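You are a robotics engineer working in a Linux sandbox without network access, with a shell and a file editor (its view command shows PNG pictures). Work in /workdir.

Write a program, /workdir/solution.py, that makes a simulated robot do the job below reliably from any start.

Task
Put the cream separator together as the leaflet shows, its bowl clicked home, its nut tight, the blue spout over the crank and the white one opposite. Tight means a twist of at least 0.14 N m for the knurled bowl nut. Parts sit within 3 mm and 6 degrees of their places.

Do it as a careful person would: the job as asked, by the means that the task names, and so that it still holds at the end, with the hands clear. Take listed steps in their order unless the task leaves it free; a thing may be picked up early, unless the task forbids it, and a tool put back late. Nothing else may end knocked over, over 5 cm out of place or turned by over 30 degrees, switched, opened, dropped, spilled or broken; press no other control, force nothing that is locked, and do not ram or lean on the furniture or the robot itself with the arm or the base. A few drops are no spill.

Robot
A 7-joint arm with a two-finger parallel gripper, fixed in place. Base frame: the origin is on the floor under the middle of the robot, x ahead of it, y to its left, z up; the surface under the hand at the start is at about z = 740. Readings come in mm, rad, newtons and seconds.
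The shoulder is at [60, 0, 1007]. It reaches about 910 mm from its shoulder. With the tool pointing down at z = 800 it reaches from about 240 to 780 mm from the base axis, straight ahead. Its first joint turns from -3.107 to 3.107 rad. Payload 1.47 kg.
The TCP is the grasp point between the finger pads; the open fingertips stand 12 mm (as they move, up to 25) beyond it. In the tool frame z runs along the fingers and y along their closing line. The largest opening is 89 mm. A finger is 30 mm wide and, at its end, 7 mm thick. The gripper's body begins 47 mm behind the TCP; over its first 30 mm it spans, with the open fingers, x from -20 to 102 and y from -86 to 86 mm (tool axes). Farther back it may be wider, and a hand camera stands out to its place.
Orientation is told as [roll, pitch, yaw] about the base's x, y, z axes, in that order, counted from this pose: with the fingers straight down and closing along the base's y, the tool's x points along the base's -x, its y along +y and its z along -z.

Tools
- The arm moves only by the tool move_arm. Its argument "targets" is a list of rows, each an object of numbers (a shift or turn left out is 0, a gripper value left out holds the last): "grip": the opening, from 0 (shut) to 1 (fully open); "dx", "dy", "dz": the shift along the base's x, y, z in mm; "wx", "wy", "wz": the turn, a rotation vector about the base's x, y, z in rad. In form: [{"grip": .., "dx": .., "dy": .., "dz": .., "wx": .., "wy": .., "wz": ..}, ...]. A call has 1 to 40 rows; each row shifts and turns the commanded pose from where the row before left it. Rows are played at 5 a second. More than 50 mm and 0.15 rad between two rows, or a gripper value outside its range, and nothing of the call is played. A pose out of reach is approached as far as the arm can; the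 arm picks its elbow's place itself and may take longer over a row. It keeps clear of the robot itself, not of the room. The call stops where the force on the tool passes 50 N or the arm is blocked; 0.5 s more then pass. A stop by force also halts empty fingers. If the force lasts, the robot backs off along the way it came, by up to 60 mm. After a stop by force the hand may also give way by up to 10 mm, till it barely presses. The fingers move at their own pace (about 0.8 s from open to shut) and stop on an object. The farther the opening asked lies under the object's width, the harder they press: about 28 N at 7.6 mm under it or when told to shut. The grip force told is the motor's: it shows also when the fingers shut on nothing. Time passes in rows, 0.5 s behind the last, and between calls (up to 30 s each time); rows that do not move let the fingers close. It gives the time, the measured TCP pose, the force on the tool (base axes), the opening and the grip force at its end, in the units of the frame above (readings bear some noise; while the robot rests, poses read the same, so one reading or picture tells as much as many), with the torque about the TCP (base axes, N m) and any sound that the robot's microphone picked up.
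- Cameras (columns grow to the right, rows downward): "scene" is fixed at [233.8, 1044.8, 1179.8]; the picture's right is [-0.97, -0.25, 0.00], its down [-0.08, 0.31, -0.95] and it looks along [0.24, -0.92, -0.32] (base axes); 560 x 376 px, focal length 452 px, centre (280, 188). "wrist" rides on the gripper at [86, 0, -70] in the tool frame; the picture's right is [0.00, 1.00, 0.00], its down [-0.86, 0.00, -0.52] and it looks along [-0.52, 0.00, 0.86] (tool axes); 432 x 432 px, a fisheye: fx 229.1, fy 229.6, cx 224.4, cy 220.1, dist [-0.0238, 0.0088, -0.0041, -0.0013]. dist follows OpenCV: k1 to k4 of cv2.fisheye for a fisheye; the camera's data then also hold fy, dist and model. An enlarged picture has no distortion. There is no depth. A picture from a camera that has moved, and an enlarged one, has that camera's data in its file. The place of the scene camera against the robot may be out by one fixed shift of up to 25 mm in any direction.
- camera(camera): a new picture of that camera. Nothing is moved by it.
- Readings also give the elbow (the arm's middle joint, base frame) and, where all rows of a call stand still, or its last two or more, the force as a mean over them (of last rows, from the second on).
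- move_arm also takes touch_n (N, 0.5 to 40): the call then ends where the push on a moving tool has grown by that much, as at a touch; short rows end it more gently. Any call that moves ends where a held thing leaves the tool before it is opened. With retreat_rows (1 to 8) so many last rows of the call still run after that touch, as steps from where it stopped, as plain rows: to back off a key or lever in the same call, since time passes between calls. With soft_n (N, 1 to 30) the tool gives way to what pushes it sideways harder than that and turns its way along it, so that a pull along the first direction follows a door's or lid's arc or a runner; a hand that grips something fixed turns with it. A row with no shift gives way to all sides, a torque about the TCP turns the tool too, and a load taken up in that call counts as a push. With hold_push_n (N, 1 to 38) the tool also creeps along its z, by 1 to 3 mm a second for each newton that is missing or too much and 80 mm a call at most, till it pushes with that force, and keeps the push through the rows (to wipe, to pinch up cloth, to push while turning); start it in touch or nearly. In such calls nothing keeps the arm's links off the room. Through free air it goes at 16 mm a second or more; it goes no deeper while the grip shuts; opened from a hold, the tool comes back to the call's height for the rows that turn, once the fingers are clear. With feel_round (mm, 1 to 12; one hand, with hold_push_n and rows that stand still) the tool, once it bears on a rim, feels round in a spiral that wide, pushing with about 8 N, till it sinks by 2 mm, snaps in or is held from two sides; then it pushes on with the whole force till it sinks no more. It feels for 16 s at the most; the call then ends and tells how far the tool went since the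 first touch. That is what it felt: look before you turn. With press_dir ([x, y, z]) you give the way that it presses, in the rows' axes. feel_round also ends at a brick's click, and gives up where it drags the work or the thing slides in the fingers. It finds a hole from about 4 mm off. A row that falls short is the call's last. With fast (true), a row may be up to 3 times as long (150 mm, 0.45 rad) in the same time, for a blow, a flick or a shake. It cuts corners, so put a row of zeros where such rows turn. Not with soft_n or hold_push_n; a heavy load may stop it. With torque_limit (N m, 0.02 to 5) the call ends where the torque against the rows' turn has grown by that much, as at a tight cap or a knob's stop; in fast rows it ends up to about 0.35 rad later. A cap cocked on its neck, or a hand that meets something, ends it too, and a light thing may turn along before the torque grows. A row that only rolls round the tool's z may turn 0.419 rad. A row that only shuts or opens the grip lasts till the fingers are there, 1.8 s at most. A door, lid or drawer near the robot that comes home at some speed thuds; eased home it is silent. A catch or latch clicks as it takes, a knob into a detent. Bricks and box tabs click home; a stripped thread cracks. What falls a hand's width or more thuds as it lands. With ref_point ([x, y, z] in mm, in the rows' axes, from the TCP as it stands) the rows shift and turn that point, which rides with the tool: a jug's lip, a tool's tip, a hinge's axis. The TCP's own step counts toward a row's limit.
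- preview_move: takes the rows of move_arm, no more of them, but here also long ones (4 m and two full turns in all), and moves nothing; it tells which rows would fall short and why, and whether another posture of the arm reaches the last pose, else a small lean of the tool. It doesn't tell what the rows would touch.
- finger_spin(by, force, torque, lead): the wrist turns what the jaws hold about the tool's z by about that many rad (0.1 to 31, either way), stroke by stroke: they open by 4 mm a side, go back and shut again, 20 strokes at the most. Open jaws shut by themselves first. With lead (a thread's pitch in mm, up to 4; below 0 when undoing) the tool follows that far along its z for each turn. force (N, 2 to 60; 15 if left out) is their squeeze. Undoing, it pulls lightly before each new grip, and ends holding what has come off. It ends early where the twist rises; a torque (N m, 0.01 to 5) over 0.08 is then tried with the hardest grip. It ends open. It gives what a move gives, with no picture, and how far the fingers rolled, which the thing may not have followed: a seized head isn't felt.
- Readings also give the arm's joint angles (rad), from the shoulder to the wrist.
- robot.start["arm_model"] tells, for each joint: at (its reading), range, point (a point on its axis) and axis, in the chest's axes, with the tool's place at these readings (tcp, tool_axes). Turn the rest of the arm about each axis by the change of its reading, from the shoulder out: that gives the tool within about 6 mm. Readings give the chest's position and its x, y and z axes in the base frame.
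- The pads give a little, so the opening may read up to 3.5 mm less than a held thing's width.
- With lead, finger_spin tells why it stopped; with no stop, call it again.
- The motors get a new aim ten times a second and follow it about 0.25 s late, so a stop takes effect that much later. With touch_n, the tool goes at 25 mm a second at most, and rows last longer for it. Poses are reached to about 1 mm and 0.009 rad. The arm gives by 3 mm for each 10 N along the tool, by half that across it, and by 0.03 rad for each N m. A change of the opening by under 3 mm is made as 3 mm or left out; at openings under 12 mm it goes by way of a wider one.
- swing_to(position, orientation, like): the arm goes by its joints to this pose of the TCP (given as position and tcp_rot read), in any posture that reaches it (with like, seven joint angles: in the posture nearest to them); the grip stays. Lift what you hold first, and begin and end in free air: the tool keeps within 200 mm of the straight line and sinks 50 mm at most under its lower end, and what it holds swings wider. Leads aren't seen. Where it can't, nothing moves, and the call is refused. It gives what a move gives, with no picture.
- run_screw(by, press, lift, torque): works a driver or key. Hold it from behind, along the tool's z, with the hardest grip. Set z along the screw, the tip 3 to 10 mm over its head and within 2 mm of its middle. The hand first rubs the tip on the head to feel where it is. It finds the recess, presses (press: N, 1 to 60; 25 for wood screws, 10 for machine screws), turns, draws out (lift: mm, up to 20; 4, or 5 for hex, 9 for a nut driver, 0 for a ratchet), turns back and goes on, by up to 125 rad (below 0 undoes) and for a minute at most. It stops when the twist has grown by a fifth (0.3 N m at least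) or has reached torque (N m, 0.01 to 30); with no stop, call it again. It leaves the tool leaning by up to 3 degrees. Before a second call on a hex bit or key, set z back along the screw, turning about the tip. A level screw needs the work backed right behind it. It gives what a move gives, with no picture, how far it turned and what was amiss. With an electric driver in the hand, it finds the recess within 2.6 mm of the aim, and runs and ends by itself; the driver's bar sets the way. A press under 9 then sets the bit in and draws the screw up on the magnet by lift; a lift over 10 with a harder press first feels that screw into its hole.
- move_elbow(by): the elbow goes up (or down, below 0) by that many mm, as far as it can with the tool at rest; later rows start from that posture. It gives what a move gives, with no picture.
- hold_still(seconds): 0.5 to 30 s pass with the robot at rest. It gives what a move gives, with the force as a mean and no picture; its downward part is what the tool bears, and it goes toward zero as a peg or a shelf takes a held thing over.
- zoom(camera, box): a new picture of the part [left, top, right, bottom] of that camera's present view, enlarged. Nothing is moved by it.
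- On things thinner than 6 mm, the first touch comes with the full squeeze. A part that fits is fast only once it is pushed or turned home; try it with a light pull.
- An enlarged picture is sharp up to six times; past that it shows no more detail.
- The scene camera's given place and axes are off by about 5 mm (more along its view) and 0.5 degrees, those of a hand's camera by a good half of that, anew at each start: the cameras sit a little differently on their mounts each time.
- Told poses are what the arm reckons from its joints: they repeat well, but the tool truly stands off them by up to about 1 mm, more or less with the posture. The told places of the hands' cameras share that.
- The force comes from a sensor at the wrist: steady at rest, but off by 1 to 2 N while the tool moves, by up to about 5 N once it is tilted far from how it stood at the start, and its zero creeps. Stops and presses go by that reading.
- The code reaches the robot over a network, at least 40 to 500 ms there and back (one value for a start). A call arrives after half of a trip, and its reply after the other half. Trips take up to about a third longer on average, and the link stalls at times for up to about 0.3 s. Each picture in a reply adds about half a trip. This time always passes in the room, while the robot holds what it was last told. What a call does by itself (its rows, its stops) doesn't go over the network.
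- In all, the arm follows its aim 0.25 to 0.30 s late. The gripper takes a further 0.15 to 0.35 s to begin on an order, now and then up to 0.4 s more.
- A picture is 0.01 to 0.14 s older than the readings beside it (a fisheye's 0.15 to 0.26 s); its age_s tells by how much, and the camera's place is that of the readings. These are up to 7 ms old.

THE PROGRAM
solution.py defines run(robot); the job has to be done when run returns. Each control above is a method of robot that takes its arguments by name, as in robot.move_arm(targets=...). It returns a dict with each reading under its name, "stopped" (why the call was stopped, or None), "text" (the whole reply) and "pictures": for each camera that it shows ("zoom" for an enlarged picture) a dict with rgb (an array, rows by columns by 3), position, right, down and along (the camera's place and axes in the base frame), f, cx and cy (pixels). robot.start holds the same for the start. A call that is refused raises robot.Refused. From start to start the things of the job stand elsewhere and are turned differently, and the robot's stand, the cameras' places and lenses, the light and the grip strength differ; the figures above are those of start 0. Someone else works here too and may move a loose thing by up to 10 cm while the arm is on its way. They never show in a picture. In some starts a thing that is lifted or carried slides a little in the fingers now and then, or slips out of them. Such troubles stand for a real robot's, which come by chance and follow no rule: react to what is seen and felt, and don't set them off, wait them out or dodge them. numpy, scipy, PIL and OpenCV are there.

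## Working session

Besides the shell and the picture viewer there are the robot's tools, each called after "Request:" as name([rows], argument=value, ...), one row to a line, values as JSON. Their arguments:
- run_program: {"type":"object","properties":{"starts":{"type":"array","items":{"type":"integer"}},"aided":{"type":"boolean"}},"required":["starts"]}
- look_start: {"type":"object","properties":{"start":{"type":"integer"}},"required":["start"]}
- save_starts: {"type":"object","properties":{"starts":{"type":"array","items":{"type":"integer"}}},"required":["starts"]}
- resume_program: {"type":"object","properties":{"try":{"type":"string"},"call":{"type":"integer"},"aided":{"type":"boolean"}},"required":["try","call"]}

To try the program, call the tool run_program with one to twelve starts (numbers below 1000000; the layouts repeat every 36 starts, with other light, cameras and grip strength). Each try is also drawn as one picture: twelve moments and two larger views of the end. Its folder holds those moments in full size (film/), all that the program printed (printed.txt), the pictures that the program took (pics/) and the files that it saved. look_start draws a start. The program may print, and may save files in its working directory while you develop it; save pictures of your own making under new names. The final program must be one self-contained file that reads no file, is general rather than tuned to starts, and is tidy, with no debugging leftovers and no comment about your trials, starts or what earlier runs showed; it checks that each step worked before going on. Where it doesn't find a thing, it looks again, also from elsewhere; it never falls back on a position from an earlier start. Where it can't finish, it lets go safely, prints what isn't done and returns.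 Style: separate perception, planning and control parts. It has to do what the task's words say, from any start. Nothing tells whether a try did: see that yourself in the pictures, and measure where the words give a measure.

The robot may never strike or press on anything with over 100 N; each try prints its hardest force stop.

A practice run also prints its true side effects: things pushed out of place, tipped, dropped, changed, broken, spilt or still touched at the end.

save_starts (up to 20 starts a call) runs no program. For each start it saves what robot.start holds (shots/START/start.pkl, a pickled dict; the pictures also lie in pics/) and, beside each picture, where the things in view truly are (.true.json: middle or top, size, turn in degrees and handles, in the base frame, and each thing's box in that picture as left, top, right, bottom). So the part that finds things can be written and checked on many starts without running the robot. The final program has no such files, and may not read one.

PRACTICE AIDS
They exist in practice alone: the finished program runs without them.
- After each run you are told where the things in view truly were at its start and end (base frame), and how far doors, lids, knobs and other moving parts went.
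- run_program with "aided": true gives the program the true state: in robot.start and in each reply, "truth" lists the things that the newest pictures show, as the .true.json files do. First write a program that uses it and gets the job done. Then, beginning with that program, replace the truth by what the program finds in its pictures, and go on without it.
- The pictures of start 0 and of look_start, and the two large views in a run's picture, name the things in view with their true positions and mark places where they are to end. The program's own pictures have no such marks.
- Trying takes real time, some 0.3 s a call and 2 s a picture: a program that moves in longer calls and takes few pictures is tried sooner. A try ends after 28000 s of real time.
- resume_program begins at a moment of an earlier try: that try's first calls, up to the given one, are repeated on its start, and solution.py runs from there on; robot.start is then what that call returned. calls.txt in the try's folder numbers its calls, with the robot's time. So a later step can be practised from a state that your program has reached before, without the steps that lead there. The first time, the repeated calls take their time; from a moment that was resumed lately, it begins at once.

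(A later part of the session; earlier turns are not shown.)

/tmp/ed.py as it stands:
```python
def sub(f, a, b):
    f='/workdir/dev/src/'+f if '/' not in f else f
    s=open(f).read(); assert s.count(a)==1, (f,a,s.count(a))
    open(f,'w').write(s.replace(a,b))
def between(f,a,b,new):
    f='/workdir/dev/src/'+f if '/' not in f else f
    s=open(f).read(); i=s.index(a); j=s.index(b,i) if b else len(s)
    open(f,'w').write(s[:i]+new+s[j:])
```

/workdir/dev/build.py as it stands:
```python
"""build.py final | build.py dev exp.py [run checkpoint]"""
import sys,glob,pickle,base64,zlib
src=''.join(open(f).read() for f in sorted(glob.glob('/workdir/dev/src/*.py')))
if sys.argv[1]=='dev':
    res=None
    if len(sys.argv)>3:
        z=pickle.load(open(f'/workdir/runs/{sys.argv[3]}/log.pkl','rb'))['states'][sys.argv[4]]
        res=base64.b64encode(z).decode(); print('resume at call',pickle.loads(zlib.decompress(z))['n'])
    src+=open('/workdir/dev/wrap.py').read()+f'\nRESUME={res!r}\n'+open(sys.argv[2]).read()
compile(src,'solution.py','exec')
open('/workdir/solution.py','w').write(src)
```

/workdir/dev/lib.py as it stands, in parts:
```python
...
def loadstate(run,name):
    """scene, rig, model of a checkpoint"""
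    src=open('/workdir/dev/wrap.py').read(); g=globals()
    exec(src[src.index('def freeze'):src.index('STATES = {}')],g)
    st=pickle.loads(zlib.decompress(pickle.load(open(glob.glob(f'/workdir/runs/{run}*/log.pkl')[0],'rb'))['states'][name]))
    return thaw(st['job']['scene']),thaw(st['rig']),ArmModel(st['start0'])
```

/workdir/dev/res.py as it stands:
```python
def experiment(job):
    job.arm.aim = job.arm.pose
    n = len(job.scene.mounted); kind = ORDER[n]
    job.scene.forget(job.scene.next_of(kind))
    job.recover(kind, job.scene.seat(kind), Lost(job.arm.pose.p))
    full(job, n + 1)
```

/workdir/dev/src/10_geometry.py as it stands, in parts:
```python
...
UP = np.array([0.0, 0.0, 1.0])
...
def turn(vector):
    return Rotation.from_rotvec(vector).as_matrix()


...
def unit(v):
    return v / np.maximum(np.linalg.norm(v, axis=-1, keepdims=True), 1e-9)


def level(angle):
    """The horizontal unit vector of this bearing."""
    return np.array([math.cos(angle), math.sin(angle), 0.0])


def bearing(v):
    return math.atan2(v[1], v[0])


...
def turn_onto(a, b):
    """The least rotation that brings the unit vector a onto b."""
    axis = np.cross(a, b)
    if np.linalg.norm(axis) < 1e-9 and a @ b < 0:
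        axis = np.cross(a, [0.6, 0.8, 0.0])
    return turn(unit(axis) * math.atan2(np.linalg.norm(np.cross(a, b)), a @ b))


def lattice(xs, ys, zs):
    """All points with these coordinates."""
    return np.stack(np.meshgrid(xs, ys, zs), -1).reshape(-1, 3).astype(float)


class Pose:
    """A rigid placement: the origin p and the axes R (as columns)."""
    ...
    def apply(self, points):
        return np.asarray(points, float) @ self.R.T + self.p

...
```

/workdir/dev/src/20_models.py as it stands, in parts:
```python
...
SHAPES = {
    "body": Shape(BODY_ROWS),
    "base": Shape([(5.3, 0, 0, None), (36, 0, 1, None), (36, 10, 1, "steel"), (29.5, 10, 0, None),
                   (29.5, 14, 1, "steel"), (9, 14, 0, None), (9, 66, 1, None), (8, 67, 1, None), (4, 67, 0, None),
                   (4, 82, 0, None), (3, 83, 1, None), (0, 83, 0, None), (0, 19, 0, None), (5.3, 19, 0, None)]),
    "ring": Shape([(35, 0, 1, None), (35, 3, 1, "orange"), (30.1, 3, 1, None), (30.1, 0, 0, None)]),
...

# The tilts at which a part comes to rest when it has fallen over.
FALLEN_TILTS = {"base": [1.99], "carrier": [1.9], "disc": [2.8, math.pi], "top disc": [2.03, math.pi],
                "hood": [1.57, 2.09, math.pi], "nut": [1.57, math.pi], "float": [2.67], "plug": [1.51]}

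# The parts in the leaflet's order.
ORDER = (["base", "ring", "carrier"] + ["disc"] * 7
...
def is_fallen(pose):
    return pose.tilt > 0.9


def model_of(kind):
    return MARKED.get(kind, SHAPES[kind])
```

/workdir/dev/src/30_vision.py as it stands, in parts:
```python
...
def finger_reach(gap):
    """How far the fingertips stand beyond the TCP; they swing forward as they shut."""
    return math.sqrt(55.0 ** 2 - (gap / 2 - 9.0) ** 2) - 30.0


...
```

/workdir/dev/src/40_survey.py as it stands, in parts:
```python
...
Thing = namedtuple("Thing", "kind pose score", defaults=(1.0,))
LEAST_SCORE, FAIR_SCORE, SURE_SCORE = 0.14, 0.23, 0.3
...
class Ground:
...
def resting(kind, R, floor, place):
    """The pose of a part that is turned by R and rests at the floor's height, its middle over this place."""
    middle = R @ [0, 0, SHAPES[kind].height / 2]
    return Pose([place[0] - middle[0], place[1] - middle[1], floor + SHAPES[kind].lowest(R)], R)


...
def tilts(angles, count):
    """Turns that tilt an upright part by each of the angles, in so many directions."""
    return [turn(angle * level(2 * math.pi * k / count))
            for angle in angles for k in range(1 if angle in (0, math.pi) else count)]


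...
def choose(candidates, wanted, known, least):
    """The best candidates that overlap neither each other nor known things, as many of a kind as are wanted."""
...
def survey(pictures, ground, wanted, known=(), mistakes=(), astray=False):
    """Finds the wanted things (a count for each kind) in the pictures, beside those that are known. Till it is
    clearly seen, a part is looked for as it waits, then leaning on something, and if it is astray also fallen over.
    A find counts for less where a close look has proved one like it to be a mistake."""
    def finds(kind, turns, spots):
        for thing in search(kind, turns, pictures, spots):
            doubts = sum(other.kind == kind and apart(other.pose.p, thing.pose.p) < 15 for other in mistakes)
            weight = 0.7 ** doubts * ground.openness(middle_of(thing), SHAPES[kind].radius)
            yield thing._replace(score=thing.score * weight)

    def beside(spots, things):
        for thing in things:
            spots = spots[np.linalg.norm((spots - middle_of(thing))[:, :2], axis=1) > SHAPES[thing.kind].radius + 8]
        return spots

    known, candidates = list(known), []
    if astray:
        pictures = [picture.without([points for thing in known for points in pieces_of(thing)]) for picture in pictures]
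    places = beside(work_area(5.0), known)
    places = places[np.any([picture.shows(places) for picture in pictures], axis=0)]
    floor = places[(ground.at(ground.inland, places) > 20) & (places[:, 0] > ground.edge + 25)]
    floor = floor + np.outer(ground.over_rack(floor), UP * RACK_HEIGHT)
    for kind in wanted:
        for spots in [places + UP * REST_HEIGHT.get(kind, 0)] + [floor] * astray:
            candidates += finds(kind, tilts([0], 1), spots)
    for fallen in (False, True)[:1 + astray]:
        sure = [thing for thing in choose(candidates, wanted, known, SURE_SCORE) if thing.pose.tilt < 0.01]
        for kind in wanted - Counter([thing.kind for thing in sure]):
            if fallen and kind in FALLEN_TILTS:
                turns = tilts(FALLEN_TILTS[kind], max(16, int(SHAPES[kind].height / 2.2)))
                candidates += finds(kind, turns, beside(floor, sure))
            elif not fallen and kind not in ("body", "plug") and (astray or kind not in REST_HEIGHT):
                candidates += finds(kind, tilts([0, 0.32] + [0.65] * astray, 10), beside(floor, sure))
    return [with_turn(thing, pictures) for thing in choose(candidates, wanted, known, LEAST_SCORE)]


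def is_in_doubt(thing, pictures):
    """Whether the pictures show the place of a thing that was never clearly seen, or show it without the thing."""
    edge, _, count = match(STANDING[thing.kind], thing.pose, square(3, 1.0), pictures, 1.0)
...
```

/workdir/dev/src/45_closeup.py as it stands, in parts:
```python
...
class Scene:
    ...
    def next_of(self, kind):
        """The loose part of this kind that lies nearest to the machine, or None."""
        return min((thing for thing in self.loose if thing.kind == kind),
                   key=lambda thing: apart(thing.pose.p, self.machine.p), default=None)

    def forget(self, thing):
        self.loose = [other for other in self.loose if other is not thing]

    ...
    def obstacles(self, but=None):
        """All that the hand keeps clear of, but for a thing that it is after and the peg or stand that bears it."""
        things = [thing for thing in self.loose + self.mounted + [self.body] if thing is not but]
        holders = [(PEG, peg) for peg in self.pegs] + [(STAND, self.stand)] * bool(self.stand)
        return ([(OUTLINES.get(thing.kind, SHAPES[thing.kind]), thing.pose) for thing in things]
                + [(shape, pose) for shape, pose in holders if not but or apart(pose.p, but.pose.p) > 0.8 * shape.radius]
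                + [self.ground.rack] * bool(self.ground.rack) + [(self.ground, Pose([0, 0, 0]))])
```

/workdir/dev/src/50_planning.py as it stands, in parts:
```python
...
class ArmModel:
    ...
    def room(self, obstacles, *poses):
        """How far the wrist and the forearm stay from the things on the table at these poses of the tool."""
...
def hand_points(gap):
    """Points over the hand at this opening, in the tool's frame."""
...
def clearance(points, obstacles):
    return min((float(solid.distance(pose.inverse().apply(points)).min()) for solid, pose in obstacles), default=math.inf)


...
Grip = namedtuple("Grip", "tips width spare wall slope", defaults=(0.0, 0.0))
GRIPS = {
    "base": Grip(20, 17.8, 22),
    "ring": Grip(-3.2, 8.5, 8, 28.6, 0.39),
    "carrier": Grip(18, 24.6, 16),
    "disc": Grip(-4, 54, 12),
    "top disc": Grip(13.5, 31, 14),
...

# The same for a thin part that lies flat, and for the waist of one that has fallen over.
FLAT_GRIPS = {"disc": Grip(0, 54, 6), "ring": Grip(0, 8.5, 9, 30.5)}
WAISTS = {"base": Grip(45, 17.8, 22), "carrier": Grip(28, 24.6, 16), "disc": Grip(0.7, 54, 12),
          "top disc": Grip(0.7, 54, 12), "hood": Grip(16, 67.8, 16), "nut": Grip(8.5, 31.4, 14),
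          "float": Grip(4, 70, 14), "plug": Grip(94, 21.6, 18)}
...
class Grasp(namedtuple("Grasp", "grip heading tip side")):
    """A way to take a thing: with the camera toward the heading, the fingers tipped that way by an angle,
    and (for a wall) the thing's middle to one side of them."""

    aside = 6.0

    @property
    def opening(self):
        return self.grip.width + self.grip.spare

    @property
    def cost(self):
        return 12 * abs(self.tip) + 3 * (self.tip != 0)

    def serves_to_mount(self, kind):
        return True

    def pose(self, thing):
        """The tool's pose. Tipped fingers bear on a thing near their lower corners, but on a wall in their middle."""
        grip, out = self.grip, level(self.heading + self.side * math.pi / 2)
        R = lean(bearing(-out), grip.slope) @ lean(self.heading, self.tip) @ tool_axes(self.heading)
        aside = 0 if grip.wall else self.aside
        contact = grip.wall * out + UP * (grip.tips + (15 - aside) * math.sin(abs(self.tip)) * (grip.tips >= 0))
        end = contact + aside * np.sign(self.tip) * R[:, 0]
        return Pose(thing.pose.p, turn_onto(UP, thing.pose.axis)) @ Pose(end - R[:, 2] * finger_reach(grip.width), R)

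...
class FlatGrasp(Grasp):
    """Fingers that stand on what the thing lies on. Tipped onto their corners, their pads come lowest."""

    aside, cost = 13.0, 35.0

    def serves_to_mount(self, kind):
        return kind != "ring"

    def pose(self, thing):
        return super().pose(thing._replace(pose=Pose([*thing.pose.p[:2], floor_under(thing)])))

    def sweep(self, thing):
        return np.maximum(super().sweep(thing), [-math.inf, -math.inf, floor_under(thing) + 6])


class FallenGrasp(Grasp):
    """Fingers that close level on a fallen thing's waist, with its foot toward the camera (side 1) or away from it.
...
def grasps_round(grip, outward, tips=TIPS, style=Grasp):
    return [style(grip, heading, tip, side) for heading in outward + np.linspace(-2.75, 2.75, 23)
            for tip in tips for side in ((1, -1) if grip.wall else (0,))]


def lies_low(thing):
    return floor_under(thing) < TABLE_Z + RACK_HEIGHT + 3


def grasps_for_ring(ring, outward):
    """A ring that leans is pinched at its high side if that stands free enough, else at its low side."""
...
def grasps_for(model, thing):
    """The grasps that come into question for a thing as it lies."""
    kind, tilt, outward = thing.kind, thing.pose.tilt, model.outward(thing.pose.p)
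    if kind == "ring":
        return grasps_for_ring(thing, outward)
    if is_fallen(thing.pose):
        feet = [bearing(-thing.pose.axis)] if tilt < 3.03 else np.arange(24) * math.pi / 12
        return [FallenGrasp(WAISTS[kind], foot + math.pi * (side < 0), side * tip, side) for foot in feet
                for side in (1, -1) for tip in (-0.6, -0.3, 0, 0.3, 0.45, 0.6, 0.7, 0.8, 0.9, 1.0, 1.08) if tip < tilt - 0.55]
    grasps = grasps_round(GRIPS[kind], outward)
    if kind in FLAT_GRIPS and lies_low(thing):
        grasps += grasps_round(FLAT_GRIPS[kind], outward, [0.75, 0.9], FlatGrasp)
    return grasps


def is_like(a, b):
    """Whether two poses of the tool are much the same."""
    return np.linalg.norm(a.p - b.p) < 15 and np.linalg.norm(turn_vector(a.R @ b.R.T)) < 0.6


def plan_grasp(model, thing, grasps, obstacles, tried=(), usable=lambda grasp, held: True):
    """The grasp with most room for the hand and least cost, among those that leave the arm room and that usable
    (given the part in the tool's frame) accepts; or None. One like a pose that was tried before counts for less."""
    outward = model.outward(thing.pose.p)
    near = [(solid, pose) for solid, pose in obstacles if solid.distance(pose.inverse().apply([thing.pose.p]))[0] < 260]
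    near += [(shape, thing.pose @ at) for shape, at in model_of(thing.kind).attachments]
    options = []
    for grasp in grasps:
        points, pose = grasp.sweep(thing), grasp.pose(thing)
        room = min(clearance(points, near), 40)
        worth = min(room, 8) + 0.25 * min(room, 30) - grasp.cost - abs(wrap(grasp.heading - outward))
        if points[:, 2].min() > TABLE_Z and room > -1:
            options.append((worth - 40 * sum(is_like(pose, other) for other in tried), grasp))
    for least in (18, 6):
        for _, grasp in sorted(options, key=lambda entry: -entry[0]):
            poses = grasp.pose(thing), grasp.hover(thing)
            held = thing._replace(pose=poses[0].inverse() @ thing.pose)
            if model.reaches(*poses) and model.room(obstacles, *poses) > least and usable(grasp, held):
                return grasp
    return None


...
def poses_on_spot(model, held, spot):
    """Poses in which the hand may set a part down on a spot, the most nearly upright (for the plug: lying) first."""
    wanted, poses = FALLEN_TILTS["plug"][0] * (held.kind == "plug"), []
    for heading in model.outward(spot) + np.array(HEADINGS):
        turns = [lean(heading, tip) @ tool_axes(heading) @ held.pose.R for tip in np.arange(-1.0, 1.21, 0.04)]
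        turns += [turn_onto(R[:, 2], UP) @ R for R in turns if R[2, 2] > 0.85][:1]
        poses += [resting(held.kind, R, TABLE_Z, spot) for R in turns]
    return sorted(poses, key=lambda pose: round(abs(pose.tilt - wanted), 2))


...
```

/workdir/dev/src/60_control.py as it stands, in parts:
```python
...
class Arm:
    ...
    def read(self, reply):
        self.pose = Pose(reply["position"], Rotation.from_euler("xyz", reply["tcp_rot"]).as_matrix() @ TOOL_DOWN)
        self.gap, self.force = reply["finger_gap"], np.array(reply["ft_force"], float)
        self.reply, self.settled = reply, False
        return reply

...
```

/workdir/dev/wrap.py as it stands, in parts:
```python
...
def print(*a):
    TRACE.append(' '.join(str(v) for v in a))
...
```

```bash
cd /workdir; grep -E "^ #(18[2-9]|190|22[7-9]|23[0-3]|36[7-9]|37[0-5]) " runs/067_start51/trace.txt | cut -c1-210; grep -E "^!|SURVEY|GRASP|SEE|HELD" runs/067_start52/trace.txt | sed -n '/INJECTED disc/,/call 393/p' | cut -c1-170
```

```text
 #182 swing {} t323 [547.3, 166.8, 998.3] F [0.2, 0.1, -0.3] T [-0.01, 0.0, -0.02] gap 89.0 0.1 
 #183 move_ {'d': [0.0, 0.0, 0.0], 'g': 66.0} t324 [547.3, 166.7, 998.7] F [0.2, 0.0, -0.2] T [0.01, 0.02, -0.01] gap 65.9 0.0 mean force: [0.23, 0.02, -0.22]
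 #184 move_ {'d': [0.0, 0.0, -166.7]} t326 [546.9, 167.2, 832.8] F [0.2, -0.6, 0.0] T [0.1, 0.02, 0.01] gap 65.9 0.1 
 #185 picture 53
 #186 move_ {'d': [15.8, 0.6, -39.7]} t328 [563.2, 167.8, 792.9] F [0.3, -0.2, 0.0] T [0.03, 0.04, -0.01] gap 65.9 0.1 
 #187 move_ {'touch_n': 4, 'd': [8.8, -0.1, -26.6]} t330 [572.1, 167.4, 766.9] F [0.3, -0.1, 0.0] T [0.01, 0.02, -0.01] gap 65.9 0.1 stopped in row 6: TOUCH
 #188 picture 54
 #189 move_ {'d': [0.0, 0.0, 0.0], 'g': 0.0} t333 [571.7, 169.2, 773.1] F [-4.9, 0.4, 10.1] T [-0.14, 0.05, -0.12] gap 51.5 26.1 mean force: [-3.34, 0.06, 6.69]
 #190 move_ {'touch_n': 15, 'd': [0.0, 0.0, 25.0]} t335 [571.3, 167.5, 791.9] F [0.1, -0.2, -0.4] T [0.01, -0.01, -0.02] gap 0.0 16.7 stopped in row 5: the held thing left the tool; the commanded pose is now th
 #227 move_ {'d': [0.0, 0.0, -165.2]} t426 [548.8, 162.7, 834.2] F [0.3, -0.1, -0.1] T [0.01, 0.04, -0.02] gap 65.9 0.1 
 #228 picture 71
 #229 move_ {'d': [14.4, 0.2, -40.9]} t428 [563.3, 162.1, 792.6] F [0.8, -0.2, 0.0] T [0.02, 0.11, -0.01] gap 65.9 0.1 
 #230 move_ {'touch_n': 4, 'd': [8.4, -0.1, -26.7]} t430 [571.7, 162.7, 766.9] F [-0.4, -0.3, 2.2] T [-0.03, -0.02, -0.04] gap 65.9 1.0 
 #231 picture 72
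 #232 move_ {'d': [0.0, 0.0, 0.0], 'g': 0.0} t433 [570.6, 164.3, 771.6] F [-5.9, 0.3, 11.8] T [-0.25, 0.02, -0.15] gap 51.2 25.1 mean force: [-3.96, -0.22, 8.67]
 #233 move_ {'touch_n': 15, 'd': [0.0, 0.0, 25.0]} t435 [571.2, 162.8, 790.7] F [0.1, -0.2, -0.3] T [0.03, -0.01, -0.01] gap 10.2 1.9 stopped in row 5: the held thing left the tool; the commanded pose is now th
 #367 picture 118
 #368 move_ {'d': [-1.0, 1.5, -43.0]} t671 [535.1, 243.6, 790.9] F [0.1, -0.7, 0.2] T [0.08, 0.02, 0.05] gap 59.2 0.0 
 #369 move_ {'touch_n': 4, 'd': [0.0, 0.0, -24.0]} t673 [535.5, 243.7, 766.7] F [-0.1, -0.7, -0.4] T [0.08, -0.06, 0.05] gap 59.5 0.1 
 #370 picture 119
 #371 move_ {'touch_n': 2, 'd': [0.0, 0.0, -6.0]} t675 [535.3, 243.6, 765.1] F [-0.1, -0.4, 0.2] T [0.08, -0.01, 0.03] gap 59.5 0.0 stopped in row 3: TOUCH
 #372 move_ {'d': [0.0, 0.0, -6.0]} t676 [535.6, 244.0, 764.8] F [-3.9, -2.6, 11.6] T [-0.08, 0.07, -0.06] gap 60.5 3.5 
 #373 move_ {'d': [0.0, 0.0, 0.0], 'g': 49.0} t678 [535.8, 244.4, 766.0] F [-3.8, -1.6, 12.8] T [-0.01, 0.03, 0.03] gap 53.8 16.9 mean force: [-4.1, -2.25, 12.83]
 #374 move_ {'d': [0.0, 0.0, 6.0]} t679 [535.6, 243.7, 766.3] F [0.1, 0.4, 2.2] T [0.17, -0.04, 0.04] gap 53.1 15.3 
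 #375 move_ {'touch_n': 15, 'd': [0.0, 0.0, 25.0]} t680 [535.3, 243.8, 777.4] F [0.0, -0.4, 0.3] T [0.05, -0.01, 0.01] gap 46.4 0.0 stopped in row 3: the held thing left the tool; the commanded pose is now the 
! INJECTED disc [570.3, 91.6, 1003.2]
! LOST disc [ 570.3   91.6 1003.2] ['set_on', 'lower_onto', 'bring_over', 'travel', 'check_hold'] call 160
! OFF disc [ 1.85 -0.56 -5.76] tilt 2.4 yaw -0.2 share 0.51
! OFF disc [0.05 0.81 1.21] tilt 4.9 yaw 0.1 share 0.46
SURVEY {'disc': 1} -> disc [469 239   0] t0 0.42
GRASP disc FlatGrasp heading 0.03 (out 0.53) tip 0.75 side 0
SEE disc [470.04 238.09 760.28] tilt 173.3 yaw 0.1 moved [ 1.04 -0.91 20.28] share 0.92
GRASP disc FallenGrasp heading -0.99 (out 0.53) tip 0.60 side 1
SEE disc [470.17 238.3  760.4 ] tilt 173.9 yaw 0.0 moved [0.14 0.2  0.12] share 0.94
SEE disc [470.28 238.55 760.21] tilt 177.0 yaw -0.1 moved [ 0.11  0.25 -0.19] share 0.85
! SLID disc d [ 2.06 -1.53 -2.52] w [-13.79  -2.42  -2.88] share 0.91 world [471.36 237.37 820.56] tilt 165.8 yaw -6.3
! LOST disc [ 530.8 -339.   768.3] ['set_on', 'lower_onto', 'target_on', 'put_aside', 'roll_over', 'shift', 'move', 'check_hold'] call 196
SURVEY {'disc': 1} -> disc [ 578 -299    0] t0 0.38
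GRASP disc Grasp heading 1.04 (out 0.54) tip 0.00 side 0
SEE disc [616.15 331.14 765.  ] tilt 0.0 yaw 0.0 moved [0.15 0.14 0.  ] share 0.88
SEE disc [616.04 331.09 765.  ] tilt 0.0 yaw 0.0 moved [-0.11 -0.05  0.  ] share 0.84
HELD disc d [-0.11  0.05 -0.03] w [ 0.26 -0.02  0.  ] share 0.92 world [616.31 331.35 823.6 ] tilt 0.2 yaw 0.1
HELD disc d [-0.   -0.01  0.03] w [ 0.04 -0.    0.  ] share 0.90 world [581.    50.11 960.69] tilt 0.3 yaw -53.7
HELD disc d [ 0.06  0.   -0.03] w [0.03 0.1  0.  ] share 0.88 world [580.37  50.31 919.31] tilt 0.4 yaw -53.7
HELD disc d [-0.   -0.    0.01] w [-0.02 -0.   -0.  ] share 0.87 world [580.56  49.31 919.06] tilt 0.4 yaw -54.1
HELD disc d [-0.01  0.   -0.  ] w [ 0.   -0.03 -0.  ] share 0.88 world [580.56  49.18 919.12] tilt 0.2 yaw -54.2
GRASP disc Grasp heading 0.86 (out 0.61) tip 0.00 side 0
SEE disc [532.   332.46 765.  ] tilt 0.0 yaw 0.0 moved [0.   0.46 0.  ] share 0.89
SEE disc [532.19 332.38 765.  ] tilt 0.0 yaw 0.0 moved [ 0.19 -0.09  0.  ] share 0.82
HELD disc d [-0.06 -0.45 -0.17] w [ 0.57  0.07 -0.  ] share 0.88 world [531.69 332.   824.28] tilt 0.5 yaw 0.1
HELD disc d [-0.01 -0.01 -0.1 ] w [ 0.13 -0.18 -0.  ] share 0.91 world [581.05  49.32 961.45] tilt 0.2 yaw -43.8
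HELD disc d [ 0.04  0.01 -0.02] w [0.01 0.04 0.  ] share 0.87 world [581.15  49.38 919.11] tilt 0.2 yaw -43.8
HELD disc d [-0.01  0.    0.  ] w [-0.03 -0.01 -0.  ] share 0.89 world [580.    49.89 919.03] tilt 0.3 yaw -43.9
GRASP disc FlatGrasp heading 0.73 (out -0.52) tip 0.75 side 0
SEE disc [ 577.7  -297.73  752.39] tilt 179.8 yaw -0.0 moved [-0.3   1.27 12.39] share 0.90
GRASP disc FallenGrasp heading 0.79 (out -0.52) tip 0.90 side 1
SEE disc [ 577.61 -297.98  752.07] tilt 179.6 yaw -0.0 moved [-0.1  -0.25 -0.32] share 0.90
SEE disc [ 577.82 -297.49  752.6 ] tilt 178.6 yaw 0.0 moved [0.21 0.49 0.53] share 0.87
HELD disc d [-0.83  0.2  -0.13] w [0.33 1.62 0.43] share 0.89 world [ 577.82 -297.49  811.1 ] tilt 179.5 yaw -0.1
! LOST disc [ 558.08 -328.94  766.97] ['set_on', 'lower_onto', 'target_on'] call 285
SURVEY {'disc': 1} -> disc [ 531 -334    0] t0 0.32
GRASP disc Grasp heading 0.87 (out 0.62) tip 0.00 side 0
SEE disc [617.24 400.96 765.  ] tilt 0.0 yaw 0.0 moved [-0.76 -0.04  0.  ] share 0.86
SEE disc [617.35 401.27 765.  ] tilt 0.0 yaw 0.0 moved [0.11 0.31 0.  ] share 0.90
HELD disc d [-0.39 -0.05 -0.29] w [ 0.49  0.09 -0.  ] share 0.91 world [616.54 401.08 822.87] tilt 0.5 yaw 0.0
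HELD disc d [ 0.01  0.03 -0.05] w [-0.03 -0.1  -0.  ] share 0.91 world [581.2   49.78 961.39] tilt 0.2 yaw -44.5
HELD disc d [ 0.06  0.01 -0.04] w [ 0.01  0.09 -0.01] share 0.87 world [580.96  49.68 918.93] tilt 0.3 yaw -44.5
HELD disc d [-0.03 -0.05  0.06] w [ 0.03  0.01 -0.  ] share 0.88 world [580.14  49.51 918.98] tilt 0.5 yaw -44.5
GRASP disc Grasp heading 0.95 (out 0.70) tip 0.00 side 0
SEE disc [533.56 402.48 765.  ] tilt 0.0 yaw 0.0 moved [0.56 0.48 0.  ] share 0.89
SEE disc [533.36 402.53 765.  ] tilt 0.0 yaw 0.0 moved [-0.2   0.05  0.  ] share 0.90
HELD disc d [ 0.05  0.44 -0.4 ] w [-0.83  0.03  0.  ] share 0.91 world [534.07 402.14 825.26] tilt 0.9 yaw 0.0
HELD disc d [ 0.36 -0.06 -0.19] w [-0.43  0.43 -0.01] share 0.91 world [580.02  49.94 961.3 ] tilt 0.8 yaw -49.0
HELD disc d [ 0.07 -0.   -0.03] w [-0.    0.15 -0.  ] share 0.88 world [580.88  50.44 919.03] tilt 0.9 yaw -49.0
HELD disc d [-0.01  0.   -0.  ] w [-0.   -0.05  0.  ] share 0.87 world [580.12  49.32 918.99] tilt 0.2 yaw -49.0
GRASP disc FlatGrasp heading -0.62 (out -0.62) tip 0.75 side 0
SEE disc [ 531.29 -333.29  740.  ] tilt 0.0 yaw 0.0 moved [0.29 0.71 0.  ] share 0.90
SEE disc [ 531.4  -332.96  740.  ] tilt 0.0 yaw 0.0 moved [0.11 0.32 0.  ] share 0.83
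HELD disc d [ 0.96 -0.95 -0.52] w [ 0.21 -0.47  0.2 ] share 0.94 world [ 531.41 -333.12  799.95] tilt 0.6 yaw -0.1
! LOST disc [ 526.1 -329.1 1006.9] ['set_on', 'lower_onto', 'bring_over', 'travel', 'check_hold'] call 362
SURVEY {'disc': 1} -> disc [ 577 -274    0] t0 0.35
GRASP disc FlatGrasp heading 1.51 (out -0.49) tip 0.75 side 0
SEE disc [ 581.96 -273.69  752.35] tilt 179.3 yaw 0.0 moved [ 4.96  0.31 12.35] share 0.89
GRASP disc FallenGrasp heading 1.31 (out -0.48) tip 1.08 side 1
SEE disc [ 582.14 -273.5   752.34] tilt 176.4 yaw -0.0 moved [ 0.18  0.19 -0.01] share 0.90
SEE disc [ 581.82 -273.86  752.48] tilt 179.6 yaw -0.0 moved [-0.32 -0.36  0.14] share 0.85
HELD disc d [-0.19  0.39  0.28] w [-0.2  -0.42 -0.4 ] share 0.85 world [ 581.97 -273.25  813.08] tilt 179.2 yaw -0.0
! LOST disc [ 558.26 -328.97  766.21] ['set_on', 'lower_onto', 'target_on'] call 393
```

```bash
cd /workdir; python3 - <<'E'
exec(open('/workdir/dev/ed.py').read())
between('50_planning.py','def grasps_for_ring(','def is_like(','''def grasps_for_ring(ring, outward):
    """A ring that leans is pinched at its high side if that stands free enough, else wherever there is room."""
    if not lies_low(ring):
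        return grasps_round(GRIPS["ring"], outward, [0])
    high = bearing(-ring.pose.axis)
    return ([Grasp(GRIPS["ring"], high - side * math.pi / 2, 0, side) for side in (-1, 1) if ring.pose.tilt > 0.27]
            + grasps_round(FLAT_GRIPS["ring"], outward, [0], FlatGrasp))


def grasps_for(model, thing):
    """The grasps that come into question for a thing as it lies."""
    kind, tilt, outward = thing.kind, thing.pose.tilt, model.outward(thing.pose.p)
    if kind == "ring":
        return grasps_for_ring(thing, outward)
    if is_fallen(thing.pose):
        feet = [bearing(-thing.pose.axis)] if tilt < 3.03 else np.arange(24) * math.pi / 12
        return [FallenGrasp(waist, foot + math.pi * (side < 0), side * tip, side) for waist in WAISTS[kind]
                for foot in feet for side in (1, -1) for tip in np.linspace(-0.9, 1.08, 23) if tip < tilt - 0.5]
    grasps = grasps_round(GRIPS[kind], outward)
    if kind in FLAT_GRIPS and lies_low(thing):
        grasps += grasps_round(FLAT_GRIPS[kind], outward, [0.75, 0.9], FlatGrasp)
    return grasps


''')
E
cat dev/ed.py; sed -n '/^def grasps_for_ring/,/^def plan_grasp/p' dev/src/50_planning.py
```

```text
def sub(f, a, b):
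    f='/workdir/dev/src/'+f if '/' not in f else f
    s=open(f).read(); assert s.count(a)==1, (f,a,s.count(a))
    open(f,'w').write(s.replace(a,b))
def between(f,a,b,new):
    f='/workdir/dev/src/'+f if '/' not in f else f
    s=open(f).read(); i=s.index(a); j=s.index(b,i) if b else len(s)
    open(f,'w').write(s[:i]+new+s[j:])
def grasps_for_ring(ring, outward):
    """A ring that leans is pinched at its high side if that stands free enough, else wherever there is room."""
    if not lies_low(ring):
        return grasps_round(GRIPS["ring"], outward, [0])
    high = bearing(-ring.pose.axis)
    return ([Grasp(GRIPS["ring"], high - side * math.pi / 2, 0, side) for side in (-1, 1) if ring.pose.tilt > 0.27]
            + grasps_round(FLAT_GRIPS["ring"], outward, [0], FlatGrasp))


def grasps_for(model, thing):
    """The grasps that come into question for a thing as it lies."""
    kind, tilt, outward = thing.kind, thing.pose.tilt, model.outward(thing.pose.p)
    if kind == "ring":
        return grasps_for_ring(thing, outward)
    if is_fallen(thing.pose):
        feet = [bearing(-thing.pose.axis)] if tilt < 3.03 else np.arange(24) * math.pi / 12
        return [FallenGrasp(waist, foot + math.pi * (side < 0), side * tip, side) for waist in WAISTS[kind]
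                for foot in feet for side in (1, -1) for tip in np.linspace(-0.9, 1.08, 23) if tip < tilt - 0.5]
    grasps = grasps_round(GRIPS[kind], outward)
    if kind in FLAT_GRIPS and lies_low(thing):
        grasps += grasps_round(FLAT_GRIPS[kind], outward, [0.75, 0.9], FlatGrasp)
    return grasps


def is_like(a, b):
    """Whether two poses of the tool are much the same."""
    return np.linalg.norm(a.p - b.p) < 15 and np.linalg.norm(turn_vector(a.R @ b.R.T)) < 0.6


def plan_grasp(model, thing, grasps, obstacles, tried=(), usable=lambda grasp, held: True):
```

```bash
cd /workdir; python3 - <<'E'
exec(open('/workdir/dev/ed.py').read())
f='50_planning.py'
sub(f,'if tip < tilt - 0.5]','if tip < tilt - 0.55]')
sub(f,'''    @property
    def cost(self):
        return 12 * abs''','''    @property
    def out(self):
        """The direction from the thing's middle to the wall that is pinched."""
        return level(self.heading + self.side * math.pi / 2)

    def cost(self, thing):
        return 12 * abs''')
sub(f,'grip, out = self.grip, level(self.heading + self.side * math.pi / 2)','grip, out = self.grip, self.out')
sub(f,'''    aside, cost = 13.0, 35.0
''','''    aside = 13.0

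    def cost(self, thing):
        """A wall that leans is best pinched at its low side."""
        return 35 + 30 * abs(self.side) * (math.sin(thing.pose.tilt) - thing.pose.axis @ self.out)
''')
sub(f,'''    @property
    def cost(self):
        return -20 * self.tip * self.side

    def serves_to_mount(self, kind):
        return kind == "plug"
''','''    def cost(self, thing):
        return -20 * self.tip * self.side + 30 * WAISTS[thing.kind].index(self.grip)

    def serves_to_mount(self, kind):
        return self.grip == WAISTS["plug"][0] and self.tip * self.side > 0.7
''')
sub(f,'- grasp.cost - abs','- grasp.cost(thing) - abs')
between(f,'# The same for a thin part','TIPS = ','''# The same for a thin part that lies flat, and for the waists (the best first) of one that has fallen over.
FLAT_GRIPS = {"disc": Grip(0, 54, 6), "ring": Grip(0, 8.5, 9, 30.5)}
WAISTS = {
    "base": [Grip(45, 17.8, 22), Grip(30, 17.8, 14), Grip(5, 72, 12)],
    "carrier": [Grip(28, 24.6, 16), Grip(1.2, 52, 12)],
    "disc": [Grip(0.7, 54, 12)],
    "top disc": [Grip(0.7, 54, 12), Grip(19, 31, 12)],
    "hood": [Grip(16, 67.8, 16), Grip(51, 38.8, 12)],
    "nut": [Grip(8.5, 31.4, 14)],
    "float": [Grip(4, 70, 14)],
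    "plug": [Grip(94, 21.6, 18), Grip(72, 11.6, 12), Grip(50, 11.6, 12)],
}
''')
sub(f,'''    return sorted(poses, key=lambda pose: round(abs(pose.tilt - wanted), 2))''','''    outward = level(model.outward(spot))
    return sorted(poses, key=lambda pose: (round(abs(pose.tilt - wanted), 2), round(pose.axis @ outward, 1)))''')
sub(f,'''the most nearly upright (for the plug: lying) first."""''','''the most nearly upright (for the plug: lying) first;
    of like ones, that with the foot toward the far side."""''')
E
cat > /tmp/tp.py <<'E'
exec(open('/workdir/dev/lib.py').read())
for run,ck,kind,foot,ax in (('067_start55','17','plug',[618,132,745.],[82,-70,6.]),('062_start49','17','plug',[497,43,745.],[101,-34,6.]),('067_start50','0','ring',[473,295,749.],[0.25,-0.05,1]),('067_start52','9','top disc',[503,146,767.],[1,-0.4,0])):
    scene,rig,model=loadstate(run,ck)
    if kind=='ring': scene.stand=Pose([431,305,740])
    scene.forget(scene.next_of(kind))
    thing=Thing(kind,Pose(foot,turn_onto(UP,unit(np.array(ax)))))
    t0=time.time(); g=plan_grasp(model,thing,grasps_for(model,thing),scene.obstacles(but=thing)); print(g,time.time()-t0)
E
python3 /tmp/tp.py
```

```text
FallenGrasp(grip=Grip(tips=72, width=11.6, spare=12, wall=0.0, slope=0.0), heading=5.576571104771282, tip=np.float64(0.9), side=-1) 2.0144779682159424
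None 1.9904308319091797
FlatGrasp(grip=Grip(tips=0, width=8.5, spare=9, wall=30.5, slope=0.0), heading=np.float64(3.370134983040596), tip=0, side=1) 0.503690242767334
FallenGrasp(grip=Grip(tips=0.7, width=54, spare=12, wall=0.0, slope=0.0), heading=2.761086276477428, tip=np.float64(0.08999999999999997), side=1) 0.7245948314666748
```

```bash
cd /workdir; python3 - <<'E'
exec(open('/workdir/dev/ed.py').read())
f='50_planning.py'
sub(f,'''    near += [(shape, thing.pose @ at) for shape, at in model_of(thing.kind).attachments]
''','''    near += [(shape, thing.pose @ at) for shape, at in model_of(thing.kind).attachments]
    near += [(SHAPES[thing.kind], thing.pose)] * is_fallen(thing.pose)
''')
E
cat > /tmp/tp.py <<'E'
exec(open('/workdir/dev/lib.py').read())
scene,rig,model=loadstate('067_start53','ready'); scene.loose=[]; scene.pegs=[]; scene.ground.rack=None
for kind,ts in FALLEN_TILTS.items():
  for t in ts:
    o=[]
    for az in (0,1.57,3.14):
      thing=Thing(kind,resting(kind,turn(t*level(az+math.pi/2)),740,[480,300]))
      for w in WAISTS[kind]:
        g=plan_grasp(model,thing,[g for g in grasps_for(model,thing) if g.grip==w],scene.obstacles(but=thing))
        o.append('%g:%s'%(w.tips,'-' if g is None else '%.2f/%d'%(g.tip*g.side,g.side)))
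      o.append('|')
    print(kind,t,' '.join(o),flush=True)
E
python3 /tmp/tp.py
```

```text
base 1.99 45:0.81/-1 30:-0.00/-1 5:1.08/1 | 45:1.08/1 30:-0.00/-1 5:1.08/1 | 45:1.08/1 30:-0.00/1 5:1.08/1 |
carrier 1.9 28:-0.00/-1 1.2:0.99/1 | 28:1.08/1 1.2:1.08/1 | 28:1.08/1 1.2:1.08/1 |
disc 2.8 0.7:0.90/1 | 0.7:1.08/1 | 0.7:1.08/1 |
disc 3.141592653589793 0.7:1.08/1 | 0.7:1.08/1 | 0.7:1.08/1 |
top disc 2.03 0.7:0.81/-1 19:0.81/-1 | 0.7:1.08/1 19:1.08/1 | 0.7:1.08/1 19:1.08/1 |
top disc 3.141592653589793 0.7:1.08/1 19:0.36/1 | 0.7:1.08/1 19:0.36/-1 | 0.7:1.08/1 19:0.36/-1 |
hood 1.57 16:0.90/-1 51:0.72/-1 | 16:0.99/1 51:0.99/1 | 16:0.99/1 51:0.99/1 |
hood 2.09 16:0.90/-1 51:-0.00/-1 | 16:1.08/1 51:1.08/1 | 16:1.08/1 51:1.08/1 |
hood 3.141592653589793 16:1.08/1 51:- | 16:1.08/1 51:- | 16:1.08/1 51:- |
nut 1.57 8.5:0.81/-1 | 8.5:0.99/1 | 8.5:0.99/1 |
nut 3.141592653589793 8.5:0.45/-1 | 8.5:0.45/-1 | 8.5:0.45/-1 |
float 2.67 4:0.90/1 | 4:1.08/1 | 4:1.08/1 |
plug 1.51 94:0.72/-1 72:0.72/-1 50:0.90/1 | 94:0.90/1 72:0.72/-1 50:0.90/1 | 94:0.90/1 72:0.90/1 50:0.90/1 |
```

```bash
cd /workdir; cat > /tmp/tp.py <<'E'
exec(open('/workdir/dev/lib.py').read())
W=dict(WAISTS); W['carrier']=W['carrier']+[Grip(34,24.6,16),Grip(38,24.6,16)]; W['base']=W['base']+[Grip(55,17.8,16)]
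def dense(gap):
    tip=finger_reach(gap); f=lattice(np.arange(-15,16,3),[0,7],np.arange(-41,1,3))+[0,gap/2,tip]
    return np.vstack([f,f*[1,-1,1],hand_points(gap)])
for kind,ts in FALLEN_TILTS.items():
  for t in ts:
      thing=Thing(kind,resting(kind,turn(t*level(math.pi/2)),740,[480,300])); foot=bearing(-thing.pose.axis)
      for w in W[kind]:
        o=[]
        for tip in (-0.9,-0.45,0,0.36,0.72,0.9,1.08):
            if tip>t-0.55: continue
            g=FallenGrasp(w,foot,tip,1); P=g.pose(thing).apply(dense(w.width+2))
            o.append('%5.1f/%4.1f'%(clearance(P,[(SHAPES[kind],thing.pose)]),P[:,2].min()-740))
        print('%-9s %.2f %4.1f'%(kind,t,w.tips),' '.join(o),flush=True)
E
python3 /tmp/tp.py
```

```text
base      1.99 45.0  -5.4/-7.9  -0.4/11.6   0.9/13.7   0.9/11.9   0.9/11.0   0.9/10.9   0.9/11.1
base      1.99 30.0  -6.8/-1.8  -6.9/17.7  -6.9/19.8  -6.3/18.0  -6.9/17.1  -6.7/17.0  -6.0/17.2
base      1.99  5.0   1.0/ 4.0   1.0/28.4   1.0/30.6   1.0/28.7   1.0/27.7   1.0/27.5   1.0/27.6
base      1.99 55.0   0.9/-11.9   0.9/ 7.5   0.9/ 9.7   0.9/ 7.9   0.9/ 6.9   0.9/ 6.8   0.9/ 7.0
carrier   1.90 28.0  -5.3/-10.3  -2.6/ 9.3  -2.3/11.4  -4.5/ 9.6  -4.7/ 8.7  -5.1/ 8.6  -2.1/ 8.7
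carrier   1.90  1.2   1.0/-3.2   1.0/18.2   1.0/20.4   1.0/18.5   1.0/17.6   1.0/17.4   1.0/17.5
carrier   1.90 34.0  -4.7/-12.2   0.8/ 7.4   0.8/ 9.5  -2.1/ 7.7  -2.1/ 6.8  -0.9/ 6.7   0.8/ 6.8
carrier   1.90 38.0  -5.0/-13.5   0.8/ 6.1   0.8/ 8.2   0.8/ 6.4   0.8/ 5.5   0.8/ 5.4   0.8/ 5.5
disc      2.80  0.7   1.0/-12.3   1.0/ 9.4   1.0/11.5   1.0/ 9.7   1.0/ 8.7   1.0/ 8.6   1.0/ 8.7
disc      3.14  0.7   1.0/-17.2   1.0/ 4.5   1.0/ 6.7   1.0/ 4.8   1.0/ 3.9   1.0/ 3.7   1.0/ 3.8
top disc  2.03  0.7   1.0/-3.8   1.0/17.9   1.0/20.0   1.0/18.2   1.0/17.2   1.0/17.1   1.0/17.2
top disc  2.03 19.0  -1.0/-10.3  -1.1/ 9.6  -1.1/11.7  -1.0/ 9.9  -1.0/ 8.9  -0.7/ 8.8  -0.9/ 9.0
top disc  3.14  0.7   1.0/-4.2   1.0/17.5   1.0/19.7   1.0/17.8   1.0/16.9   1.0/16.7   1.0/16.8
top disc  3.14 19.0  -1.0/-20.8  -1.1/-1.0  -1.0/ 1.1  -0.9/-0.7  -1.1/-1.6  -1.0/-1.7  -1.0/-1.6
hood      1.57 16.0   0.9/ 3.7   0.9/27.4   0.9/29.5   0.9/27.7   0.9/26.7   0.9/26.5
hood      1.57 51.0  -1.5/ 6.8  -1.2/27.1  -1.2/29.2  -1.1/27.4  -1.0/26.5  -1.1/26.4
hood      2.09 16.0   0.9/ 7.0   0.9/30.6   0.9/32.8   0.9/31.0   0.9/29.9   0.9/29.8   0.9/29.9
hood      2.09 51.0  -1.5/-7.3  -1.4/13.0  -1.4/15.1  -1.4/13.3  -1.3/12.3  -1.2/12.2  -1.2/12.3
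hood      3.14 16.0   0.9/10.8   0.9/34.5   0.9/36.6   0.9/34.8   0.9/33.8   0.9/33.6   0.9/33.7
hood      3.14 51.0  -1.4/-21.1  -1.4/-0.8  -1.2/ 1.3  -1.4/-0.5  -1.4/-1.5  -1.4/-1.6  -1.5/-1.5
nut       1.57  8.5   1.0/-11.1   1.0/ 8.7   1.0/10.8   1.0/ 9.0   1.0/ 8.1   1.0/ 8.0
nut       3.14  8.5   1.0/-20.8   1.0/-1.0   1.0/ 1.1   1.0/-0.7   1.0/-1.6   1.0/-1.7   1.0/-1.6
float     2.67  4.0   1.0/-12.8   1.0/11.2   1.0/13.4   1.0/11.6   1.0/10.6   1.0/10.4   1.0/10.5
plug      1.51 94.0   0.9/-15.2   0.9/ 4.3   0.9/ 6.4   0.9/ 4.6   0.9/ 3.7   0.9/ 3.6
plug      1.51 72.0   1.0/-16.6  -2.8/ 2.9   1.0/ 5.0   1.0/ 3.2   0.0/ 2.3  -1.7/ 2.2
plug      1.51 50.0   1.0/-17.9   1.0/ 1.5   1.0/ 3.7   1.0/ 1.9   1.0/ 1.0   1.0/ 0.9
```

```bash
cd /workdir; python3 - <<'E'
exec(open('/workdir/dev/ed.py').read())
f='50_planning.py'
between(f,'WAISTS = {','TIPS = ','''WAISTS = {"base": [Grip(47, 17.8, 22), Grip(5, 72, 12)], "carrier": [Grip(38, 24.6, 16), Grip(1.2, 52, 12)],
          "disc": [Grip(0.7, 54, 12)], "top disc": [Grip(0.7, 54, 12)], "hood": [Grip(16, 67.8, 16)],
          "nut": [Grip(8.5, 31.4, 14)], "float": [Grip(4, 70, 14)],
          "plug": [Grip(94, 21.6, 18), Grip(66, 11.6, 12), Grip(45, 11.6, 12)]}
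''')
E
python3 - <<'E'
exec(open('/workdir/dev/lib.py').read())
for run,ck,kind,foot,ax in (('067_start55','17','plug',[618,132,745.],[82,-70,6.]),):
    scene,rig,model=loadstate(run,ck)
    scene.forget(scene.next_of(kind))
    thing=Thing(kind,Pose(foot,turn_onto(UP,unit(np.array(ax)))))
    t0=time.time(); g=plan_grasp(model,thing,grasps_for(model,thing),scene.obstacles(but=thing)); print(g,time.time()-t0)
E
timeout 500 python3 dev/t_astray2.py 067_start52 067_start51 2>&1 | cut -c1-200
```

```text
FallenGrasp(grip=Grip(tips=66, width=11.6, spare=12, wall=0.0, slope=0.0), heading=5.576571104771282, tip=np.float64(0.72), side=-1) 2.456993818283081
067_start52 2 pics 1s WAS disc [469 239   0] t0 0.42 NOW [469 239   0] t0 0.42; [333 261  25] t0 0.09; [334  72  25] t0 0.08
067_start52 2 pics 0s WAS disc [ 578 -299    0] t0 0.38 NOW [ 578 -299    0] t0 0.38; [ 332 -112   25] t0 0.08; [ 333 -243   25] t0 0.06
067_start52 2 pics 0s WAS disc [ 531 -334    0] t0 0.32 NOW [ 531 -334    0] t0 0.32; [ 331 -137   25] t0 0.05; [615 -55  25] t0 0.05
067_start52 2 pics 0s WAS disc [ 577 -274    0] t0 0.35 NOW [ 577 -274    0] t0 0.35; [ 333 -235   25] t0 0.06; [ 489 -580    0] t0 0.04
067_start52 2 pics 5s WAS - NOW [498 132  26] t119 0.11; [349 352  24] t110 0.11; [360 224  23] t108 0.11
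067_start52 14 pics 33s WAS - NOW [804  14  24] t115 0.12; [853 288  25] t119 0.11; [806 -60  22] t113 0.10
067_start52 25 pics 66s WAS - NOW [809 468  25] t115 0.10; [672 748  24] t116 0.10; [ 813 -194   25] t112 0.09
067_start51 2 pics 1s WAS carrier [545 114   0] t0 0.32 NOW [545 114   0] t0 0.32; [448 209   0] t0 0.05; [540 154   0] t0 0.04
067_start51 2 pics 6s WAS disc [578 167   9] t20 0.37 NOW [577 166   8] t20 0.37; [449 207  18] t170 0.09; [385 -89  25] t0 0.09
067_start51 2 pics 5s WAS disc [578 168  12] t42 0.30 NOW [578 167  12] t42 0.30; [458 200  15] t163 0.08; [633 147  28] t36 0.06
067_start51 2 pics 5s WAS disc [578 168  14] t42 0.21 NOW [577 168  13] t41 0.30; [448 206  19] t166 0.09; [633 147  29] t36 0.07
067_start51 14 pics 29s WAS disc [577 162   9] t19 0.26 NOW [577 161   9] t19 0.37; [581 687  16] t160 0.12; [ 845 -335   16] t36 0.11
067_start51 2 pics 5s WAS - NOW [541 239  16] t92 0.12; [578 233  15] t91 0.12; [555 143  16] t91 0.10
067_start51 14 pics 27s WAS - NOW [555 696  15] t87 0.12; [ 601 -428   16] t96 0.11; [ 617 -648   14] t83 0.10
067_start51 25 pics 50s WAS nut [ 498 -658   16] t88 0.15 NOW [ 513 -657   15] t89 0.16; [ 534 -624   16] t89 0.10; [ 631 -650   16] t97 0.10
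067_start51 2 pics 3s WAS - NOW [ 448 -318   15] t92 0.13; [ 778 -557   15] t90 0.12; [ 436 -388   15] t92 0.12
```

```bash
cd /workdir; python3 - <<'E'
exec(open('/workdir/dev/ed.py').read())
f='40_survey.py'
sub(f,'''    """Finds the wanted things (a count for each kind) in the pictures, beside those that are known. Till it is
    clearly seen, a part is looked for as it waits, then leaning on something, and if it is astray also fallen over.
    A find counts for less where a close look has proved one like it to be a mistake."""''','''    """Finds the wanted things (a count for each kind) in the pictures, beside those that are known. Till it is
    clearly seen, a part is looked for as it waits, then leaning on something, and if it is astray also fallen over
    or propped up anyhow. A find counts for less where a close look has proved one like it to be a mistake."""''')
sub(f,'''                candidates += finds(kind, tilts([0, 0.32] + [0.65] * astray, 10), beside(floor, sure))
''','''                candidates += finds(kind, tilts([0, 0.32] + [0.65] * astray, 10), beside(floor, sure))
    fair = choose(candidates, wanted, known, FAIR_SCORE)
    for kind in wanted - Counter([thing.kind for thing in fair]):
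        if astray and kind in FALLEN_TILTS:
            candidates += finds(kind, tilts(PROPPED_TILTS, directions(kind)), beside(floor, fair))
''')
sub(f,'''                turns = tilts(FALLEN_TILTS[kind], max(16, int(SHAPES[kind].height / 2.2)))
                candidates += finds(kind, turns, beside(floor, sure))
''','''                candidates += finds(kind, tilts(FALLEN_TILTS[kind], directions(kind)), beside(floor, sure))
''')
sub(f,'''    known, candidates = list(known), []
''','''    def directions(kind):
        return max(16, int(SHAPES[kind].height / 2.2))

    known, candidates = list(known), []
''')
sub('20_models.py','''"float": [2.67], "plug": [1.51]}
''','''"float": [2.67], "plug": [1.51]}
PROPPED_TILTS = [1.0, 1.3, 1.6, 1.9, 2.25, 2.6]
''')
sub('20_models.py','''# The tilts at which a part comes to rest when it has fallen over.''','''# The tilts at which a part comes to rest when it has fallen over on the open table, and when it lies against something.''')
E
(timeout 560 python3 dev/t_astray2.py 067_start52 2>&1 | cut -c1-200 | tail -3) & (timeout 560 python3 dev/t_astray2.py 067_start51 2>&1 | cut -c1-200 | tail -4); wait
```

```text
067_start52 2 pics 15s WAS - NOW [495 132  25] t106 0.13; [647 374  26] t73 0.11; [349 352  24] t110 0.11
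067_start52 14 pics 99s WAS - NOW [501 136  27] t92 0.20; [804  14  24] t115 0.12; [853 288  25] t119 0.11
067_start52 25 pics 195s WAS - NOW [501 136  27] t92 0.21; [809 468  25] t115 0.10; [672 748  24] t116 0.10
067_start51 2 pics 14s WAS - NOW [435 139  13] t67 0.15; [401 241  20] t113 0.14; [541 239  16] t92 0.12
067_start51 14 pics 92s WAS - NOW [ 841 -300   12] t60 0.15; [ 617 -590   17] t99 0.12; [ 632 -651   16] t95 0.12
067_start51 25 pics 179s WAS nut [ 498 -658   16] t88 0.15 NOW [ 513 -656   16] t89 0.16; [824 485  20] t114 0.12; [877 386  12] t58 0.12
067_start51 2 pics 10s WAS - NOW [ 777 -573   15] t87 0.13; [ 418 -355   14] t78 0.13; [ 448 -318   15] t92 0.13
```

```bash
cd /workdir; grep -n -B1 -A2 "INJECTED top" runs/067_start52/trace.txt | cut -c1-150;  sed -n '495,499p' runs/067_start52/calls.txt; python3 dev/build.py dev dev/res.py 067_start52 9
```

```text
653- #495 move_ {'d': [0.0, 0.0, 156.2]} t852 [614.9, 261.1, 1018.3] F [-1.0, -0.5, -0.7] T [0.08, -0.16, 0.0] gap 30.8 27.7 
654:! INJECTED top disc [598.2, 157.4, 1019.3]
655- #497 swing {'d': [-16.8, -103.6, -0.0]} t856 [598.2, 157.4, 1019.3] F [-0.5, -0.4, -0.8] T [0.06, -0.08, 0.01] gap 0.0 23.7 mean force: [-0.57, -
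656-! LOST top disc [ 598.2  157.4 1019.3] ['set_on', 'lower_onto', 'bring_over', 'travel', 'check_hold'] call 497
495 851.7 s move_arm
496 854.2 s move_arm
497 855.9 s move_arm
498 857.2 s move_arm
499 857.7 s zoom
resume at call 482
```

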